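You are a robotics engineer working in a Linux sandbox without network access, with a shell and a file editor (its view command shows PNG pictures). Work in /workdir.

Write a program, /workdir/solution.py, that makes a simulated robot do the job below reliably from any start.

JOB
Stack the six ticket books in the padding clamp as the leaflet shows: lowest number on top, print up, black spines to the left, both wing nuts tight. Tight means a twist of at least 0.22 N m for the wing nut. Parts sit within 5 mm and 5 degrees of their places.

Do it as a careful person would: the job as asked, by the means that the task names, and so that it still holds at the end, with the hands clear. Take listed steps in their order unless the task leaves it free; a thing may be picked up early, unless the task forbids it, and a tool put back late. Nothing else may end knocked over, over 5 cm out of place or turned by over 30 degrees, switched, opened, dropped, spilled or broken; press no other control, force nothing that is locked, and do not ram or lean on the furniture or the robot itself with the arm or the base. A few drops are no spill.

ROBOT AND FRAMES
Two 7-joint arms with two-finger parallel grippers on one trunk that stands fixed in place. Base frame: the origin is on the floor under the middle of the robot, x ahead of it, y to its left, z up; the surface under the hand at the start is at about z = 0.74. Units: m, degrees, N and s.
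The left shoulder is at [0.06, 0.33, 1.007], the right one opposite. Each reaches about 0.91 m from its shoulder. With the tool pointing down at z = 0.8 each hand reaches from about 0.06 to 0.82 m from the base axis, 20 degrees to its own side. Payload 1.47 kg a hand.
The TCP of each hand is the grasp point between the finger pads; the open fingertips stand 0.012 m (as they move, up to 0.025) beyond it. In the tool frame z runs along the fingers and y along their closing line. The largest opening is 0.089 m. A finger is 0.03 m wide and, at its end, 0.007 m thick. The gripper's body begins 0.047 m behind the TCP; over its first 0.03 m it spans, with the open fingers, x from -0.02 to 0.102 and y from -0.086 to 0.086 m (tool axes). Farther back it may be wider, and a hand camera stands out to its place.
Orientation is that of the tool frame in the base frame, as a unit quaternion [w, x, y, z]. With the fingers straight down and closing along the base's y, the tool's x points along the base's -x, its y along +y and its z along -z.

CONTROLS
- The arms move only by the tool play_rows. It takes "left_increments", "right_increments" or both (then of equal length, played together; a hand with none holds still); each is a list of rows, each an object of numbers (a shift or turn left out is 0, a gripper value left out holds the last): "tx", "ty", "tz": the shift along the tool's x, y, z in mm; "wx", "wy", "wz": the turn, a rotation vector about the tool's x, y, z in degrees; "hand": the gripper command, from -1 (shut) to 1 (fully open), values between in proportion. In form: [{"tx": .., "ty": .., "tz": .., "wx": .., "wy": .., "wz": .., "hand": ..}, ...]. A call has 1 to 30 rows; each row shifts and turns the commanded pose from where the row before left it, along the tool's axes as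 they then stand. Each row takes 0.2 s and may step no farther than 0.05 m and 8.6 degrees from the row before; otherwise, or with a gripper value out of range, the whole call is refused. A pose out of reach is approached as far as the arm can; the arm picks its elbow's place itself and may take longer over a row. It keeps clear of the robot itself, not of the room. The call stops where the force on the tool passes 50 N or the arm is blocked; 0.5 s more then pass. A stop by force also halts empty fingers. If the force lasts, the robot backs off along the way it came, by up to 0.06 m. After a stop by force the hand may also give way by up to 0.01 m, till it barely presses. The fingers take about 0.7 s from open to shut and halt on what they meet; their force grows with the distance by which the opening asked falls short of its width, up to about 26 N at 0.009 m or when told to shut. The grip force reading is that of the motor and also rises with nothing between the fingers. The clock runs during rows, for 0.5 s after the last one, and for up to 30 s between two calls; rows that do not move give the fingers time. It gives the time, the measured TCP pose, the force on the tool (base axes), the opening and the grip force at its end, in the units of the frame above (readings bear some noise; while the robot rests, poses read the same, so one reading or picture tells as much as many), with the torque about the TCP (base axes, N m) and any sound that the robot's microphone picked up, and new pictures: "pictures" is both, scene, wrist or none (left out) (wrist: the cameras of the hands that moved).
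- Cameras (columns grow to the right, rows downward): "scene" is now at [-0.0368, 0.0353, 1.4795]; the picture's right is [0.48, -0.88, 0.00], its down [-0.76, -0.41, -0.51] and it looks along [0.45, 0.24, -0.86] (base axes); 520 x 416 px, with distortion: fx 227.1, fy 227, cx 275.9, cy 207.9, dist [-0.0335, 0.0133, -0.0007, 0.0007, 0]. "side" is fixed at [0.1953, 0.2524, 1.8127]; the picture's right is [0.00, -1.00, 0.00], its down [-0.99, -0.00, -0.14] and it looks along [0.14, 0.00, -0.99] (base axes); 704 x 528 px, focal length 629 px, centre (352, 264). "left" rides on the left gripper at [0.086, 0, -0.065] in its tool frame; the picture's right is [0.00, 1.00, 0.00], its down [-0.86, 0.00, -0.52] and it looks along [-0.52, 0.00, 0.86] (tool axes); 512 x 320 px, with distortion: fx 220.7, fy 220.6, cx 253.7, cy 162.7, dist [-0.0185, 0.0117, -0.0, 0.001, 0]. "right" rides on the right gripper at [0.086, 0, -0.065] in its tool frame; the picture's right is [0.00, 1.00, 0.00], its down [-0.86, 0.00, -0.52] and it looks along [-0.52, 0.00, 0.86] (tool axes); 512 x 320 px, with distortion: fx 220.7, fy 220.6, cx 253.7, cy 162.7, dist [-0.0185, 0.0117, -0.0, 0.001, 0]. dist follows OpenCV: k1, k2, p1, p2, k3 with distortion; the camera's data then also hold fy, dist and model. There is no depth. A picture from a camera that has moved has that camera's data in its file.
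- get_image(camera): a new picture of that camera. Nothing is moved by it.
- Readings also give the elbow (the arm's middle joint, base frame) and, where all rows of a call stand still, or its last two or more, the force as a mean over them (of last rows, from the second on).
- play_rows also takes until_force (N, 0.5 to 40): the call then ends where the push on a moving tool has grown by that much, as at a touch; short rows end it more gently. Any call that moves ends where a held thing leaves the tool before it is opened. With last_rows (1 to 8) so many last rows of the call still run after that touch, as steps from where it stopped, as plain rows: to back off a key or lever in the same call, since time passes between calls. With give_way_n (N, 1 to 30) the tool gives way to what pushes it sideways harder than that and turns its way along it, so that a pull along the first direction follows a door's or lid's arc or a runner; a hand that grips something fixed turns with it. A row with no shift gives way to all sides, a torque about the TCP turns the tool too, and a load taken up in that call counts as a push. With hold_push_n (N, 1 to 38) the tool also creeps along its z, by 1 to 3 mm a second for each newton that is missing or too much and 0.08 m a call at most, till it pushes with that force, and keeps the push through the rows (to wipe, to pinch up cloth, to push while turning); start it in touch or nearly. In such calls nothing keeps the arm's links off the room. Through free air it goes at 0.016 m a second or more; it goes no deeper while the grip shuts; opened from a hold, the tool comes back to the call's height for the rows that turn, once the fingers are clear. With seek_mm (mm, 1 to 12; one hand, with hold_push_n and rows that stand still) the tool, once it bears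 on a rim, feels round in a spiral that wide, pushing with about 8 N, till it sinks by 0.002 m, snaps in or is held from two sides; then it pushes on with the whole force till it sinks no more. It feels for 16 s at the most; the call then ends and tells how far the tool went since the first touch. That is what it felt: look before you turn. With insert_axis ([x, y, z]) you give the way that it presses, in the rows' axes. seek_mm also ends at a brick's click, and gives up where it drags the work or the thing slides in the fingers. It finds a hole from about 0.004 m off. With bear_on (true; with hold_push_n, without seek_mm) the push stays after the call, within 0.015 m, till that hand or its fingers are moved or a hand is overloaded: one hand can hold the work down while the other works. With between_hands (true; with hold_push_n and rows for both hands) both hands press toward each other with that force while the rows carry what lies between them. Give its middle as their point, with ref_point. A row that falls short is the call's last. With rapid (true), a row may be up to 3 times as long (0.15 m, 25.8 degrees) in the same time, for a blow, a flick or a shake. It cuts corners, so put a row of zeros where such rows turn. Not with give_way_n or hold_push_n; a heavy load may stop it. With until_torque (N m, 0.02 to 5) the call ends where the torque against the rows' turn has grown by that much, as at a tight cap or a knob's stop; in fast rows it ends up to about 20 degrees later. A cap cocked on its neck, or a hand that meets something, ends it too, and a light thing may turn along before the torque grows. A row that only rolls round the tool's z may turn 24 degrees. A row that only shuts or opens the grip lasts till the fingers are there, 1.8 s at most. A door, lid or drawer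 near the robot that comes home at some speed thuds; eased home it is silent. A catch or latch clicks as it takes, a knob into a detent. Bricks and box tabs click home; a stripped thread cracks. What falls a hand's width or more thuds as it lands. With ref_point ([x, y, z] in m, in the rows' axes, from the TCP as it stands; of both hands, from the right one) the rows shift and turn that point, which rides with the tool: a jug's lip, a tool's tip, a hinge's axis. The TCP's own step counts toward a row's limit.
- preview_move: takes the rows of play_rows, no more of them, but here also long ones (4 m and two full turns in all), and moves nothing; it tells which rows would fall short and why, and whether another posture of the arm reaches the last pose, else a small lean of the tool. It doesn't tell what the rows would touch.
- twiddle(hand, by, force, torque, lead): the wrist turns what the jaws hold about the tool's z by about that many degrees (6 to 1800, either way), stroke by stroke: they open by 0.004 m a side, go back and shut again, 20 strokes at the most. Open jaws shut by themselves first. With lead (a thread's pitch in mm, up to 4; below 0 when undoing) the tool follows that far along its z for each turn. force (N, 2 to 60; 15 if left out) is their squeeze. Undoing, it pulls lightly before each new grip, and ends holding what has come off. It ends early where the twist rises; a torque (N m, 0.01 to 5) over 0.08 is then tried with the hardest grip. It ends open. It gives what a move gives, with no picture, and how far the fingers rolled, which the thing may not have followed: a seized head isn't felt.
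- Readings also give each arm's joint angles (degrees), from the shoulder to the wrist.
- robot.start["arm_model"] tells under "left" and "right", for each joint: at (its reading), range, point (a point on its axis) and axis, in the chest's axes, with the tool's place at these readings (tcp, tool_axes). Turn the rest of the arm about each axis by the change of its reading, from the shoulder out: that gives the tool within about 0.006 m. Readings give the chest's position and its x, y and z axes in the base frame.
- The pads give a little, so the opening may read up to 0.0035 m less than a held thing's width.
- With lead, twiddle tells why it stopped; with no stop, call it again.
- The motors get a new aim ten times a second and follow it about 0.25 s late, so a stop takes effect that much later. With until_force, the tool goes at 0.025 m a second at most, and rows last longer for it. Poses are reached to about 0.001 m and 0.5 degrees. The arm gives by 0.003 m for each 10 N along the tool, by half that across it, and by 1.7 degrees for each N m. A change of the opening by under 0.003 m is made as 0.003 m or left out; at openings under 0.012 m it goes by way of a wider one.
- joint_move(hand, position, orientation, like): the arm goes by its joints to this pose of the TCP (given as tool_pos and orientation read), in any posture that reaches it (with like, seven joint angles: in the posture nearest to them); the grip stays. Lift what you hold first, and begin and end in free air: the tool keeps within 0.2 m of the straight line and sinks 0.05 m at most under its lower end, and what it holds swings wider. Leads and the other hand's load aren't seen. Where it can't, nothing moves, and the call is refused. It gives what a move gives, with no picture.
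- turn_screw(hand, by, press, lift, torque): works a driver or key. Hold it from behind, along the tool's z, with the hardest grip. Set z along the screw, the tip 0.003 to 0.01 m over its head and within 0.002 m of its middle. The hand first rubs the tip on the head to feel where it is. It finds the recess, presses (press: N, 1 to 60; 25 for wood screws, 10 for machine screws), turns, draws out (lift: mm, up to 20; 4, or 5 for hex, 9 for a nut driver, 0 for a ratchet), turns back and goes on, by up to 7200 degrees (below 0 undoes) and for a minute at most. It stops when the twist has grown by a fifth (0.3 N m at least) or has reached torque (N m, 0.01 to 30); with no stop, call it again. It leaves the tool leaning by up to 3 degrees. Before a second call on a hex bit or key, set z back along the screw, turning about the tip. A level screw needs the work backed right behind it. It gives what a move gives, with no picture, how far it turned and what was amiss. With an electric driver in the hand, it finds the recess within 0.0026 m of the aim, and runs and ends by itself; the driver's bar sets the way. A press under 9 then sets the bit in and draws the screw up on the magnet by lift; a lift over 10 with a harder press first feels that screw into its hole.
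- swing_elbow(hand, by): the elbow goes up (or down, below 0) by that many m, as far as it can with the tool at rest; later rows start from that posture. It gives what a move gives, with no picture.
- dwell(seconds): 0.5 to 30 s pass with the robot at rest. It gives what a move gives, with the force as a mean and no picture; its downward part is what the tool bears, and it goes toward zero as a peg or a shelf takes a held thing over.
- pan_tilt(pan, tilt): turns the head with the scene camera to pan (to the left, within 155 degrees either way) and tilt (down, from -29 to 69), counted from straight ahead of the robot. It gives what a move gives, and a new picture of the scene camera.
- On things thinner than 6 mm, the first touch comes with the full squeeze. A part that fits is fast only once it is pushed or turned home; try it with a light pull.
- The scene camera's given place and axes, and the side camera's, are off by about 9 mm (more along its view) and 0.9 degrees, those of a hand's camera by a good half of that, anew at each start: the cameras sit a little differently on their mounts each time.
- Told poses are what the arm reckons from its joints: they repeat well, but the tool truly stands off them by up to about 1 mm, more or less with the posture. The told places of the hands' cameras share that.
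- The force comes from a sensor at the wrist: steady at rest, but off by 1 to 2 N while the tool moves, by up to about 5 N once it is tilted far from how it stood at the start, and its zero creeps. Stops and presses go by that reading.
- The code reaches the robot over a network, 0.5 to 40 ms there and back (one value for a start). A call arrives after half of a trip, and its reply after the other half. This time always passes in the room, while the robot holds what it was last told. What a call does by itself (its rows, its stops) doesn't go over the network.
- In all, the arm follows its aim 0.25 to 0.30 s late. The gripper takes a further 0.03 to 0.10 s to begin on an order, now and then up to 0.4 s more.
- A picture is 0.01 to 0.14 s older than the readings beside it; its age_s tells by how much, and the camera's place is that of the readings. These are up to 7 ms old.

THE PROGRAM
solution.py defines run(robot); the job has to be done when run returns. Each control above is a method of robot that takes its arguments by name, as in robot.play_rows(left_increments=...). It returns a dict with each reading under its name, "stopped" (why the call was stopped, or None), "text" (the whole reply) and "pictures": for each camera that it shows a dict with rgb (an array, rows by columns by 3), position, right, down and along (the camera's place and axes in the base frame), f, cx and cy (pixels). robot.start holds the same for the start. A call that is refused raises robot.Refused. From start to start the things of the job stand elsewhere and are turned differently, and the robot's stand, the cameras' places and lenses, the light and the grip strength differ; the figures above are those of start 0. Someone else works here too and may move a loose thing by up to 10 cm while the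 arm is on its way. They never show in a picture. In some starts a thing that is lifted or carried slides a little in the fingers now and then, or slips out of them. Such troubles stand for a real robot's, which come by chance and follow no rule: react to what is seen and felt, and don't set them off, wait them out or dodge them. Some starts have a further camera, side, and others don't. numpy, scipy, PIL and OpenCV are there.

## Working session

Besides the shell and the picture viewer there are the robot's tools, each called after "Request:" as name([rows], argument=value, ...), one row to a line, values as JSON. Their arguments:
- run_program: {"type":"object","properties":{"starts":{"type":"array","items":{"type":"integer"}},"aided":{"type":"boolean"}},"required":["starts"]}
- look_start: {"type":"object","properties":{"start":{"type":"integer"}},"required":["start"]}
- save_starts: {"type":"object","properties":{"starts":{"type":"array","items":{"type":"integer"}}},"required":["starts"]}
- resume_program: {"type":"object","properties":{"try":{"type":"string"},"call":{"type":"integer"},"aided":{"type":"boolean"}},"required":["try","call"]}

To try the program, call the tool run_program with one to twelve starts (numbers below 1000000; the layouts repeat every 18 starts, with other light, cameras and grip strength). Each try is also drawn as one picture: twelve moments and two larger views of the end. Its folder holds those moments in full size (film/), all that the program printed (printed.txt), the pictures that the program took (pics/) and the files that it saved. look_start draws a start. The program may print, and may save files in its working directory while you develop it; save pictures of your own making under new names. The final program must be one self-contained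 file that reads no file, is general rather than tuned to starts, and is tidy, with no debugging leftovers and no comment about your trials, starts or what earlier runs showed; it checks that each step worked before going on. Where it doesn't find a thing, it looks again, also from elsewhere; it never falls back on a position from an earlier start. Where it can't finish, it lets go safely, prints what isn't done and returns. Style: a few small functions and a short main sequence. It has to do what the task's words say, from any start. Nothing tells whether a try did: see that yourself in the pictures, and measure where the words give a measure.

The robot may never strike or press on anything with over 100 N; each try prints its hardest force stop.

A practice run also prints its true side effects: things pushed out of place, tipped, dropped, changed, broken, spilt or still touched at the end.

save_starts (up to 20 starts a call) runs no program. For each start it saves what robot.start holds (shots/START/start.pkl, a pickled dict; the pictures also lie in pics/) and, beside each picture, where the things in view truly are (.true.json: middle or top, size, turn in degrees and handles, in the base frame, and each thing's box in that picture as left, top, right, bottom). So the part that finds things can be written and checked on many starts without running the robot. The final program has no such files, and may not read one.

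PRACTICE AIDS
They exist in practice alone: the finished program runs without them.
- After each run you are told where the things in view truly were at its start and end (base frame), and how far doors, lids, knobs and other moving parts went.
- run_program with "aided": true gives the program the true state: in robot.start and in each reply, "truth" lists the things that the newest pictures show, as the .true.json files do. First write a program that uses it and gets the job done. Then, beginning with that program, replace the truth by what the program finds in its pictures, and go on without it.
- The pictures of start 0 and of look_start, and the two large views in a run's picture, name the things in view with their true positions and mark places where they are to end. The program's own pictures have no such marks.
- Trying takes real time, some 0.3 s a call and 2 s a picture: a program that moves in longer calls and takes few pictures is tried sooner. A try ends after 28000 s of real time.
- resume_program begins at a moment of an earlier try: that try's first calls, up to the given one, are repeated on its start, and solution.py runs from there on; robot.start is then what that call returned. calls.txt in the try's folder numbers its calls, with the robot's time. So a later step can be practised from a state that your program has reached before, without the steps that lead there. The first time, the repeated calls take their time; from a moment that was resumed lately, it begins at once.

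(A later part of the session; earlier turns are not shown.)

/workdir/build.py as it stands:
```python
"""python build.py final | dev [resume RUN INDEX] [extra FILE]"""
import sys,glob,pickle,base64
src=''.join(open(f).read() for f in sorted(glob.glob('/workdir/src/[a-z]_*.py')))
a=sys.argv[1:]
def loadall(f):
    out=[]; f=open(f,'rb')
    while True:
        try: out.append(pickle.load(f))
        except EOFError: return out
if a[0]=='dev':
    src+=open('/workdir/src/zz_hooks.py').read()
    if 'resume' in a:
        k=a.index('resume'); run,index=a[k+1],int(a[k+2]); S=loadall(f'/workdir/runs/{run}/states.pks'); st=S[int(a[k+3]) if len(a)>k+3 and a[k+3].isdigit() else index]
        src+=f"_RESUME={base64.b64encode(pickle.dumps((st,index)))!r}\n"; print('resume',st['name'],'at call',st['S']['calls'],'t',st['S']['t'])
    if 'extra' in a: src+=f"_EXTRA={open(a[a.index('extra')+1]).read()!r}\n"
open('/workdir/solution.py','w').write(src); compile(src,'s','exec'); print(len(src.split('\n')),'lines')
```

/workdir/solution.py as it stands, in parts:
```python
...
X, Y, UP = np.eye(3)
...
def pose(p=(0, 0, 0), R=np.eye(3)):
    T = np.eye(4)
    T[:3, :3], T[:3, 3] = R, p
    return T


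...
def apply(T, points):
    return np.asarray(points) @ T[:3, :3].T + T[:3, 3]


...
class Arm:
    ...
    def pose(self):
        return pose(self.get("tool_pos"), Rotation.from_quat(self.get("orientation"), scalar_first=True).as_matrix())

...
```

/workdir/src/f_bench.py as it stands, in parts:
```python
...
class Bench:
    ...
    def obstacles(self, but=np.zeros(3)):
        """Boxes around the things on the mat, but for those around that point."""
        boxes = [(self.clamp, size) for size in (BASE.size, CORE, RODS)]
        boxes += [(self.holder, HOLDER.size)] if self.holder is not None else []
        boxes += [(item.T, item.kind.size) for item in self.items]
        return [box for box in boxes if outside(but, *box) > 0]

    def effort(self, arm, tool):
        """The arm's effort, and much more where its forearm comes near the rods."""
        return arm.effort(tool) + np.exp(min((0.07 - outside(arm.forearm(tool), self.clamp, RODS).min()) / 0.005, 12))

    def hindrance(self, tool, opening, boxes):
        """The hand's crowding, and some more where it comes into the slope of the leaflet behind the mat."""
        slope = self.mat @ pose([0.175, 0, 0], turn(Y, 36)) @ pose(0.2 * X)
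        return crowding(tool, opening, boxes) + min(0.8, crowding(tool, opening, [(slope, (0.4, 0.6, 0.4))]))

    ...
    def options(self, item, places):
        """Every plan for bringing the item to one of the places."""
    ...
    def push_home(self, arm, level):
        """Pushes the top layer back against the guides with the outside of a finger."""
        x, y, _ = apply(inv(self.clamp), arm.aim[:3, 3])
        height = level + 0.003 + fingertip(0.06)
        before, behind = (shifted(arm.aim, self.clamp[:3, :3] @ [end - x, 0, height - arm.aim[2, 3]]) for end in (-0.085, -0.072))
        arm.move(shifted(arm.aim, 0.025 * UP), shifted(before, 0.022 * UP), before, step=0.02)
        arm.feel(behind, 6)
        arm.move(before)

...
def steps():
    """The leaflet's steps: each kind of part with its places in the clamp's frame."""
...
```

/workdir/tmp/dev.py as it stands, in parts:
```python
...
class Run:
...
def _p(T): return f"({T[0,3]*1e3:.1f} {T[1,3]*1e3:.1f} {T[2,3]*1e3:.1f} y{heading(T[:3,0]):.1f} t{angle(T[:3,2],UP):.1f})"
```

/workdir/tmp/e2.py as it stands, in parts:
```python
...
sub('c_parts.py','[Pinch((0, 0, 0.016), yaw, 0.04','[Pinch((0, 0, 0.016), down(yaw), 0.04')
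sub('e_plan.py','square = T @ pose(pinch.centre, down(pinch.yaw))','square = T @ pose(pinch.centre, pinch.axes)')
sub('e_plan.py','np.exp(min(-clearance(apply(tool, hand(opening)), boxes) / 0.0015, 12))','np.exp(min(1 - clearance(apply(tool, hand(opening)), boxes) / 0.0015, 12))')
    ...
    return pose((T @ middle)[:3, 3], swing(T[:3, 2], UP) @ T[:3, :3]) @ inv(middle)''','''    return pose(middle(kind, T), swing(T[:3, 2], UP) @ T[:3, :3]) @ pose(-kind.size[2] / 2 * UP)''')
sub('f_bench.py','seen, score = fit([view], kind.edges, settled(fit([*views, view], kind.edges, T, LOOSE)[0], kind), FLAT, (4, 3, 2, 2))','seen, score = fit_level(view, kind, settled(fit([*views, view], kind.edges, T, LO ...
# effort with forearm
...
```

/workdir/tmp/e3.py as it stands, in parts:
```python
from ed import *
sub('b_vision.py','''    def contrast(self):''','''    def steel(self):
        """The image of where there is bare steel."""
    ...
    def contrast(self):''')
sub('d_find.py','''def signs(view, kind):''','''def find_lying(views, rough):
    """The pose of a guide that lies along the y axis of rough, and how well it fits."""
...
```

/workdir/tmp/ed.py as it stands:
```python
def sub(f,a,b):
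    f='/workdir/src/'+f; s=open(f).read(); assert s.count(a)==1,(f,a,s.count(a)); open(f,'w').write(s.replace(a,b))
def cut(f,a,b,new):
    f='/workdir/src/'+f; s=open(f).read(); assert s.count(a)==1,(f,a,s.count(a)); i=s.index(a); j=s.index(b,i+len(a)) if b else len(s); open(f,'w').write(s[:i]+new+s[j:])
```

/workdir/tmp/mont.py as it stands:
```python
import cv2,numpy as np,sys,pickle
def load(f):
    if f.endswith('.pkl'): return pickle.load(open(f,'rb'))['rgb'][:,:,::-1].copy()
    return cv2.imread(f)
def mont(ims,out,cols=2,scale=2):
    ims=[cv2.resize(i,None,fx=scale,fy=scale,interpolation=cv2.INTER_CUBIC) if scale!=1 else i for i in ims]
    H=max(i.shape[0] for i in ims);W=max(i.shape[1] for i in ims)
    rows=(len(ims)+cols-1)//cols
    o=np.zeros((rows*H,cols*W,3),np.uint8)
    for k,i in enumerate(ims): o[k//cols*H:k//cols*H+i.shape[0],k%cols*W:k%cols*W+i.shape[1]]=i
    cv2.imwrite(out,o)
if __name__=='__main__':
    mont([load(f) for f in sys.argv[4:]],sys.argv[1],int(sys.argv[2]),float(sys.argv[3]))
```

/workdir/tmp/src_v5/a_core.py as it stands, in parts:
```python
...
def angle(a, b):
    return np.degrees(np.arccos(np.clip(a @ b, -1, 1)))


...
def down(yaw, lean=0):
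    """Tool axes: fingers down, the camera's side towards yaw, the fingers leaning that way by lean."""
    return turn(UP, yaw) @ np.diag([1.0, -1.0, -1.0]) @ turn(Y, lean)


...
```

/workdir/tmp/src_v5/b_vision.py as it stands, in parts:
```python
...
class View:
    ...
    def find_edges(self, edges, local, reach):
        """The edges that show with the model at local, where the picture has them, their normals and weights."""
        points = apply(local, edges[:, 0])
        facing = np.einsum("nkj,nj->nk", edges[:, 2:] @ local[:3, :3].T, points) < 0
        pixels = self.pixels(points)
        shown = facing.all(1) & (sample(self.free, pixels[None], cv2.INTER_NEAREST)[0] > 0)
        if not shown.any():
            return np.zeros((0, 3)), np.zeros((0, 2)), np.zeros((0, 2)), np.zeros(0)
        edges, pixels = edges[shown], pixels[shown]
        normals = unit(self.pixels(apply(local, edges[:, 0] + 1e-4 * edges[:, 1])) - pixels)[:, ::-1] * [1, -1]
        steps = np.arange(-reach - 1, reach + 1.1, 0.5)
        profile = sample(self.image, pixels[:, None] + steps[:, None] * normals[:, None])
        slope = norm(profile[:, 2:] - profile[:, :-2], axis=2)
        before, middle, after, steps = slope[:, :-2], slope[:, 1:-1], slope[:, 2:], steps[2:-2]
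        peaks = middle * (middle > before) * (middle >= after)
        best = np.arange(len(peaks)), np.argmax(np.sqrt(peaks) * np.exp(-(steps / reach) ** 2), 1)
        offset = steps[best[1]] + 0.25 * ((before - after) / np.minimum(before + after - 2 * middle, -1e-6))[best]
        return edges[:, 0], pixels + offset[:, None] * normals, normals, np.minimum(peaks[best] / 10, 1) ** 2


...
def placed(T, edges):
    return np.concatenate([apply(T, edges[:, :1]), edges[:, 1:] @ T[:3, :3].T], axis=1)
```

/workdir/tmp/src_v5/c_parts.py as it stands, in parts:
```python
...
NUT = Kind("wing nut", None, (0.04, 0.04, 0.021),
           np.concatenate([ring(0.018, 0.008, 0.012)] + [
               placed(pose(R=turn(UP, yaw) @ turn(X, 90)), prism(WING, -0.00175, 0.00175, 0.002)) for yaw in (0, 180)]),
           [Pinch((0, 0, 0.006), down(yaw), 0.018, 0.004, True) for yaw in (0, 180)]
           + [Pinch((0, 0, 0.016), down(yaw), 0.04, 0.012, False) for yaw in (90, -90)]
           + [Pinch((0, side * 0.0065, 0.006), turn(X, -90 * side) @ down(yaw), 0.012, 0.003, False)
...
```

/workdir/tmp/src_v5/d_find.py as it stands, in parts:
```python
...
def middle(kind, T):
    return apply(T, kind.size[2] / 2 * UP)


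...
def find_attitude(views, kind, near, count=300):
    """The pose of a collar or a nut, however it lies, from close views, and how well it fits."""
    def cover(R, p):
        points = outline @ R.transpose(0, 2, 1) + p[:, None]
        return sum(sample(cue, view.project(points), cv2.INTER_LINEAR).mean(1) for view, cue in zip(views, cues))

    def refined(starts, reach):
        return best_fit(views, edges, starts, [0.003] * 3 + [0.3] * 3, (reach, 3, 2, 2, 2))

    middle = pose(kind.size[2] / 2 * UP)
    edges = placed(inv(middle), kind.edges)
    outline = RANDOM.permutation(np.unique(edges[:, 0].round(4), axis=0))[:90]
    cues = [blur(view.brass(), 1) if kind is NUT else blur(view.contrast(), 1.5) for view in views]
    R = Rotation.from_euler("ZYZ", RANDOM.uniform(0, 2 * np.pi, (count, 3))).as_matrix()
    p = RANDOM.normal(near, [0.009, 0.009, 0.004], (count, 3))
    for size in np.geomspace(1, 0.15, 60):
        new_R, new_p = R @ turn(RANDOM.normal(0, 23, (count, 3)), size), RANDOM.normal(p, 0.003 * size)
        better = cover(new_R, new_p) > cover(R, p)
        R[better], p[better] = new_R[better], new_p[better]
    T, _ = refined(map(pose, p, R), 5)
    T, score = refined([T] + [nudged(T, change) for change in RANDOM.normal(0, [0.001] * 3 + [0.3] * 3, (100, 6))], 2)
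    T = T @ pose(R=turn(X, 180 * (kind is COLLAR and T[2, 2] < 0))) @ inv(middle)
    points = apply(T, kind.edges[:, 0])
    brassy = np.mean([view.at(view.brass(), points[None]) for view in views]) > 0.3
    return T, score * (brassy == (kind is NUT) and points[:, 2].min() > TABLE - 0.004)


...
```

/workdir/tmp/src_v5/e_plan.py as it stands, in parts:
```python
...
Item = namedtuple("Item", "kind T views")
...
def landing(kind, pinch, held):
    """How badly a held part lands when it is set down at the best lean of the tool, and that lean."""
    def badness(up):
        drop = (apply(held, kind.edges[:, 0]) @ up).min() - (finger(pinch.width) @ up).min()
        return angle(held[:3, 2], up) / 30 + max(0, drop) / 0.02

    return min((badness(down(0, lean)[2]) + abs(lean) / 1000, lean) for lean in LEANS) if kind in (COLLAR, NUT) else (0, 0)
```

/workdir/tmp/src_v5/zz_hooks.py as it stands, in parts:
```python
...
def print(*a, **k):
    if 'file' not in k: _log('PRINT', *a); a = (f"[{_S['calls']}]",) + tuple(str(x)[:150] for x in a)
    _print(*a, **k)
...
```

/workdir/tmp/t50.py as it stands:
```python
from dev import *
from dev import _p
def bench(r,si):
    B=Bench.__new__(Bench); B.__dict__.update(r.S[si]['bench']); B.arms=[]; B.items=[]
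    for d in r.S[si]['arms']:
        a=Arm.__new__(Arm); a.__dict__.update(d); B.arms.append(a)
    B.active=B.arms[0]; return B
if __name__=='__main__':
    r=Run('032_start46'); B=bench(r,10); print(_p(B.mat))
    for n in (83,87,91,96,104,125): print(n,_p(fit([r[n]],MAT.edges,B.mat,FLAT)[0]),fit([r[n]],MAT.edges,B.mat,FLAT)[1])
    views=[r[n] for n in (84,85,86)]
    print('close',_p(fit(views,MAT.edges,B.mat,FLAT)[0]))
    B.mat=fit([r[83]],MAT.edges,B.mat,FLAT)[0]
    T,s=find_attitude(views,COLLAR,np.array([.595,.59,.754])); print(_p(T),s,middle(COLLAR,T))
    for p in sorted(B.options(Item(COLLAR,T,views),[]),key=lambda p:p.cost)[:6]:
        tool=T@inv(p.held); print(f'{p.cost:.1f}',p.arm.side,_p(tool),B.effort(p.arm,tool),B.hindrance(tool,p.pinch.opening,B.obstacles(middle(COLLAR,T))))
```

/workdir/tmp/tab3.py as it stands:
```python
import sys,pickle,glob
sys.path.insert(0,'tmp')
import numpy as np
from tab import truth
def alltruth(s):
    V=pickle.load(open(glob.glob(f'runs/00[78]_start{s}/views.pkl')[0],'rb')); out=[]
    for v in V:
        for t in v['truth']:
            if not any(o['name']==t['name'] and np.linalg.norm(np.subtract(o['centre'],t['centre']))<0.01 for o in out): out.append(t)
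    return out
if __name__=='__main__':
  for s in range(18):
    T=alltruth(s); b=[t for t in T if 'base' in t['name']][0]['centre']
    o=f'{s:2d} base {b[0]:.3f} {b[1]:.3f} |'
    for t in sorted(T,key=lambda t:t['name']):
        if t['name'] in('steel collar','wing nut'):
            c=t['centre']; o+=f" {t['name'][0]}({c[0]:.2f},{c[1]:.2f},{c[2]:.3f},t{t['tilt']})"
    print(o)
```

```bash
cd /workdir && python build.py final && cat tmp/dev.py && cat > tmp/t75.py <<'EOF'
from dev import *
from dev import _p
from t50 import bench
r=Run('037_start75'); B=bench(r,11)
ns=[n for n,d in r.D.items() if 'spot_small' in d['tag'] and d['call']>560 and d['call']<700]
print(ns)
for k in range(0,len(ns),3):
    views=[r[n] for n in ns[k:k+3]]
    T,s=find_attitude(views,NUT,np.array([.557,.327,.756])); print(_p(T),round(s,2))
    seen=set()
    for p in sorted(B.options(Item(NUT,T,views),[]),key=lambda p:p.cost)[:40]:
        tool=T@inv(p.held); b,lean=landing(NUT,p.pinch,p.held); res=angle(p.held[:3,2],down(0,lean)[2])
        key=(round(res),p.pinch.width)
        if key in seen: continue
        seen.add(key)
        print(f'    {p.cost:.2f}',p.arm.side,_p(tool),'w',p.pinch.width,f'land {b:.2f} lean {lean} residual {res:.0f} eff {B.effort(p.arm,tool):.2f} hind {B.hindrance(tool,p.pinch.opening,B.obstacles(middle(NUT,T))):.2f}')
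EOF
python tmp/t75.py
```

```text
1225 lines
import sys,pickle,glob,types,time
sys.path.insert(0,'/workdir/tmp')
exec(''.join(open(f).read() for f in sorted(glob.glob('/workdir/src/[a-z]_*.py'))))
from tab3 import alltruth
from mont import mont
np.set_printoptions(precision=2,suppress=True,linewidth=200)
def mkview(d,mount=CAMERA):
    return View(d['pic'],types.SimpleNamespace(get=lambda n:d['tcp'],mount=mount,opening=d['width']))
def loadv(pat):
    D=pickle.load(open(sorted(glob.glob('/workdir/runs/'+pat+'/views.pkl'))[-1],'rb')); return [mkview(d,d.get('mount',CAMERA)) for d in D],D
def draw(v,items,scale=1,box=None):
    im=v.image[:,:,::-1].clip(0,255).astype(np.uint8).copy(); o=np.zeros(2)
    if box is not None:
        c=v.project(np.array(box[0])); im=cv2.getRectSubPix(im,(box[1],box[1]),tuple(c.tolist())); o=c-(box[1]-1)/2
    im=cv2.resize(im,None,fx=scale,fy=scale,interpolation=cv2.INTER_CUBIC)
    for edges,T in items:
        P,q,n,w=v.find_edges(edges,inv(v.camera)@T,2)
        if len(P):
          for p in (v.project(apply(T,P))-o+0.5)*scale-0.5: cv2.circle(im,tuple(np.round(p*16).astype(int).tolist()),10,(255,0,255),-1,cv2.LINE_AA,4)
    return im
def fitshape(views,make,T,spread,shape0,sspread,reaches=(5,3,2,2,2,2)):
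    """fits pose and shape parameters; make(p) must keep the sample count"""
    x=np.zeros(6+len(shape0)); sp=np.r_[spread,sspread]; shape0=np.array(shape0,float); E0=make(shape0)
    dE=[(make(shape0+1e-6*e)-E0)/1e-6 for e in np.eye(len(shape0))]
    def model(x): return E0+sum(d*p for d,p in zip(dE,x[6:]))
    for reach in reaches:
        E=model(x); F=[]
        for v in views:
            P,q,n,w=v.find_edges(E,inv(v.camera)@nudged(T,x[:6]),reach); idx=[int(np.argmin(((E[:,0]-p)**2).sum(1))) for p in P]; F.append((idx,q,n,w))
        def res(x): E=model(x); Tn=nudged(T,x[:6]); return np.concatenate([((v.project(apply(Tn,E[i,0]))-q)*n).sum(1) for v,(i,q,n,w) in zip(views,F)])
        W=np.concatenate([f[3] for f in F]); r=res(x); J=np.stack([res(x+1e-3*c)-r for c in np.diag(sp)],1)*1e3; st=0*x
        for _ in range(4):
            A=J.T*W/(1+((r+J@st)/(reach/4))**2); st=-np.linalg.solve(A@J+np.eye(len(x)),A@r+x/sp)
        x=x+st*sp
    return nudged(T,x[:6]),shape0+x[6:],(W*np.exp(-res(x)**2)).mean()
def loadall(f):
    out=[]; f=open(f,'rb')
    while True:
        try: out.append(pickle.load(f))
        except EOFError: return out
class Run:
    def __init__(s,name):
        s.dir=sorted(glob.glob(f'/workdir/runs/{name}'))[-1]; s.D={d['n']:d for d in loadall(s.dir+'/views.pks')}
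        try: s.S=loadall(s.dir+'/states.pks')
        except OSError: s.S=[]
    def rgb(s,n): return cv2.imdecode(s.D[n]['pic']['rgb'],1)
    def __getitem__(s,n):
        d=s.D[n]; return mkview(dict(d,pic=dict(d['pic'],rgb=s.rgb(n))),d['mount'])
def P(x,y,z,yaw=0): return pose(np.array([x,y,z])/1e3,turn(UP,yaw))
def _p(T): return f"({T[0,3]*1e3:.1f} {T[1,3]*1e3:.1f} {T[2,3]*1e3:.1f} y{heading(T[:3,0]):.1f} t{angle(T[:3,2],UP):.1f})"
[123, 124, 125, 128, 129, 130, 133, 134, 135, 138, 139, 140, 143, 144, 145]
(560.2 325.9 765.9 y-5.3 t126.7) 0.59
    4.14 left (557.1 302.3 775.4 y-95.3 t180.0) w 0.04 land 2.29 lean 60 residual 67 eff 0.01 hind 0.00
    5.11 left (557.1 302.3 775.4 y84.7 t180.0) w 0.04 land 3.25 lean -30 residual 97 eff 0.01 hind 0.00
    5.33 left (558.6 318.7 778.5 y-95.3 t165.0) w 0.04 land 2.15 lean 60 residual 52 eff 0.01 hind 0.00
    5.97 left (557.6 307.9 778.5 y-95.3 t165.0) w 0.04 land 2.79 lean 60 residual 82 eff 0.01 hind 0.00
    6.94 left (557.6 307.9 778.5 y84.7 t165.0) w 0.04 land 3.75 lean -30 residual 112 eff 0.01 hind 0.00
    7.36 left (558.0 312.5 779.8 y-95.3 t150.0) w 0.04 land 1.57 lean 60 residual 37 eff 0.36 hind 0.00
    9.69 left (558.2 314.1 779.8 y84.7 t150.0) w 0.04 land 4.25 lean -30 residual 127 eff 0.01 hind 0.00
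(557.4 326.5 766.8 y-179.8 t126.5) 0.6
    4.11 left (556.0 306.7 775.4 y-89.8 t180.0) w 0.04 land 2.29 lean 60 residual 67 eff 0.01 hind 0.00
    5.08 left (556.0 306.7 775.4 y90.2 t180.0) w 0.04 land 3.25 lean -30 residual 97 eff 0.01 hind 0.00
    5.09 left (556.0 319.4 778.5 y-89.8 t165.0) w 0.04 land 2.17 lean 60 residual 52 eff 0.01 hind 0.00
    5.70 left (556.0 308.0 778.5 y-89.8 t165.0) w 0.04 land 2.78 lean 60 residual 82 eff 0.01 hind 0.00
    5.77 left (556.0 313.4 779.8 y-89.8 t150.0) w 0.04 land 1.60 lean 60 residual 37 eff 0.26 hind 0.00
    6.67 left (556.0 308.0 778.5 y90.2 t165.0) w 0.04 land 3.75 lean -30 residual 112 eff 0.01 hind 0.00
    8.17 left (556.0 314.0 779.8 y90.2 t150.0) w 0.04 land 4.25 lean -30 residual 127 eff 0.01 hind 0.00
(557.3 327.2 765.9 y179.4 t126.8) 0.63
    3.65 left (556.9 307.4 775.4 y-90.6 t180.0) w 0.04 land 2.29 lean 60 residual 67 eff 0.01 hind 0.00
    3.66 left (557.1 319.8 778.5 y-90.6 t165.0) w 0.04 land 2.14 lean 60 residual 52 eff 0.01 hind 0.00
    3.73 left (557.0 313.5 779.8 y-90.6 t150.0) w 0.04 land 1.56 lean 60 residual 37 eff 0.29 hind 0.00
    4.30 left (557.0 308.9 778.5 y-90.6 t165.0) w 0.04 land 2.79 lean 60 residual 82 eff 0.01 hind 0.00
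    4.62 left (556.9 307.4 775.4 y89.4 t180.0) w 0.04 land 3.26 lean -30 residual 97 eff 0.01 hind 0.00
    5.27 left (557.0 308.9 778.5 y89.4 t165.0) w 0.04 land 3.76 lean -30 residual 112 eff 0.01 hind 0.00
    6.14 left (557.0 315.2 779.8 y89.4 t150.0) w 0.04 land 4.26 lean -30 residual 127 eff 0.01 hind 0.00
(557.5 327.0 765.6 y178.9 t126.8) 0.61
    3.69 left (556.8 303.2 775.4 y-91.1 t180.0) w 0.04 land 2.29 lean 60 residual 67 eff 0.01 hind 0.00
    3.79 left (557.1 319.6 778.5 y-91.1 t165.0) w 0.04 land 2.14 lean 60 residual 52 eff 0.01 hind 0.00
    4.19 left (557.0 313.2 779.8 y-91.1 t150.0) w 0.04 land 1.56 lean 60 residual 37 eff 0.36 hind 0.00
    4.44 left (556.9 308.8 778.5 y-91.1 t165.0) w 0.04 land 2.79 lean 60 residual 82 eff 0.01 hind 0.00
    4.66 left (556.9 307.2 775.4 y88.9 t180.0) w 0.04 land 3.26 lean -30 residual 97 eff 0.01 hind 0.00
    5.41 left (556.9 308.8 778.5 y88.9 t165.0) w 0.04 land 3.76 lean -30 residual 112 eff 0.01 hind 0.00
    6.55 left (557.0 315.2 779.8 y88.9 t150.0) w 0.04 land 4.26 lean -30 residual 127 eff 0.01 hind 0.00
(558.1 327.0 766.3 y-0.8 t126.9) 0.62
    3.53 left (557.7 313.6 779.8 y-90.8 t150.0) w 0.04 land 1.58 lean 60 residual 37 eff 0.29 hind 0.00
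    3.61 left (557.8 319.7 778.5 y-90.8 t165.0) w 0.04 land 2.16 lean 60 residual 52 eff 0.01 hind 0.00
    3.64 left (557.6 307.2 775.4 y-90.8 t180.0) w 0.04 land 2.29 lean 60 residual 67 eff 0.01 hind 0.00
    4.25 left (557.6 308.6 778.5 y-90.8 t165.0) w 0.04 land 2.79 lean 60 residual 82 eff 0.01 hind 0.00
    4.61 left (557.6 307.2 775.4 y89.2 t180.0) w 0.04 land 3.26 lean -30 residual 97 eff 0.01 hind 0.00
    5.22 left (557.6 308.6 778.5 y89.2 t165.0) w 0.04 land 3.76 lean -30 residual 112 eff 0.01 hind 0.00
    5.94 left (557.7 314.8 779.8 y89.2 t150.0) w 0.04 land 4.26 lean -30 residual 127 eff 0.01 hind 0.00
```

```bash
cd /workdir/tmp && cat > e1.py <<'EOF'
from ed import *
sub('e_plan.py','''        return angle(held[:3, 2], up) / 30 + max(0, drop) / 0.02
''','''        tilt = angle(held[:3, 2], up)
        return tilt / 30 + 2 * (tilt > 45) + max(0, drop) / 0.02
''')
sub('e_plan.py','''    """How badly a held part lands when it is set down at the best lean of the tool, and that lean."""''','''    """How badly a held part lands at the best lean of the tool, and that lean. Tilted by over 45 degrees, it topples."""''')
EOF
python e1.py; cd ..; python build.py final; python - <<'EOF'
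import ast,re
s=open('/workdir/solution.py').read(); t=ast.parse(s)
defs=set()
for n in ast.walk(t):
    if isinstance(n,(ast.FunctionDef,ast.ClassDef)): defs.add(n.name)
    if isinstance(n,ast.Name) and isinstance(n.ctx,ast.Store): defs.add(n.id)
    if isinstance(n,ast.alias): defs.add(n.asname or n.name)
    if isinstance(n,ast.arg): defs.add(n.arg)
for d in sorted(defs):
    if len(re.findall(r'\b'+d+r'\b',s))<2: print('unused',d)
for f in ast.walk(t):
    if isinstance(f,ast.FunctionDef):
        loads={n.id for n in ast.walk(f) if isinstance(n,ast.Name) and isinstance(n.ctx,ast.Load)}
        st={n.id for n in ast.walk(f) if isinstance(n,ast.Name) and isinstance(n.ctx,ast.Store)}|{n.arg for n in ast.walk(f) if isinstance(n,ast.arg)}
        u=st-loads-{'_','self'}
        if u: print(f.name,u)
print(max(map(len,s.split('\n'))))
EOF
python -m pyflakes solution.py 2>&1 | head
```

```text
1226 lines
push_home {'y'}
133
python3.13: No module named pyflakes
```

```bash
cd /workdir/tmp && cat > e1.py <<'EOF'
from ed import *
sub('f_bench.py','x, y, _ = apply(inv(self.clamp), arm.aim[:3, 3])','x = apply(inv(self.clamp), arm.aim[:3, 3])[0]')
sub('d_find.py','''    middle = pose(kind.size[2] / 2 * UP)
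    edges = placed(inv(middle), kind.edges)''','''    centre = pose(kind.size[2] / 2 * UP)
    edges = placed(inv(centre), kind.edges)''')
sub('d_find.py','T[2, 2] < 0))) @ inv(middle)','T[2, 2] < 0))) @ inv(centre)')
sub('b_vision.py','''        before, middle, after, steps = slope[:, :-2], slope[:, 1:-1], slope[:, 2:], steps[2:-2]
        peaks = middle * (middle > before) * (middle >= after)''','''        before, here, after, steps = slope[:, :-2], slope[:, 1:-1], slope[:, 2:], steps[2:-2]
        peaks = here * (here > before) * (here >= after)''')
sub('b_vision.py','before + after - 2 * middle,','before + after - 2 * here,')
EOF
python e1.py; cd ..; python build.py final; python tmp/t75.py | head -12; cp solution.py tmp/final_v5.py
```

```text
1226 lines
[123, 124, 125, 128, 129, 130, 133, 134, 135, 138, 139, 140, 143, 144, 145]
(560.2 325.9 765.9 y-5.3 t126.7) 0.59
    6.14 left (557.1 302.3 775.4 y-95.3 t180.0) w 0.04 land 4.29 lean 60 residual 67 eff 0.01 hind 0.00
    7.11 left (557.1 302.3 775.4 y84.7 t180.0) w 0.04 land 5.25 lean -30 residual 97 eff 0.01 hind 0.00
    7.33 left (558.6 318.7 778.5 y-95.3 t165.0) w 0.04 land 4.15 lean 60 residual 52 eff 0.01 hind 0.00
    7.36 left (558.0 312.5 779.8 y-95.3 t150.0) w 0.04 land 1.57 lean 60 residual 37 eff 0.36 hind 0.00
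    7.97 left (557.6 307.9 778.5 y-95.3 t165.0) w 0.04 land 4.79 lean 60 residual 82 eff 0.01 hind 0.00
    8.94 left (557.6 307.9 778.5 y84.7 t165.0) w 0.04 land 5.75 lean -30 residual 112 eff 0.01 hind 0.00
    11.69 left (558.2 314.1 779.8 y84.7 t150.0) w 0.04 land 6.25 lean -30 residual 127 eff 0.01 hind 0.00
(557.4 326.5 766.8 y-179.8 t126.5) 0.6
    5.77 left (556.0 313.4 779.8 y-89.8 t150.0) w 0.04 land 1.60 lean 60 residual 37 eff 0.26 hind 0.00
    6.11 left (556.0 306.7 775.4 y-89.8 t180.0) w 0.04 land 4.29 lean 60 residual 67 eff 0.01 hind 0.00
```

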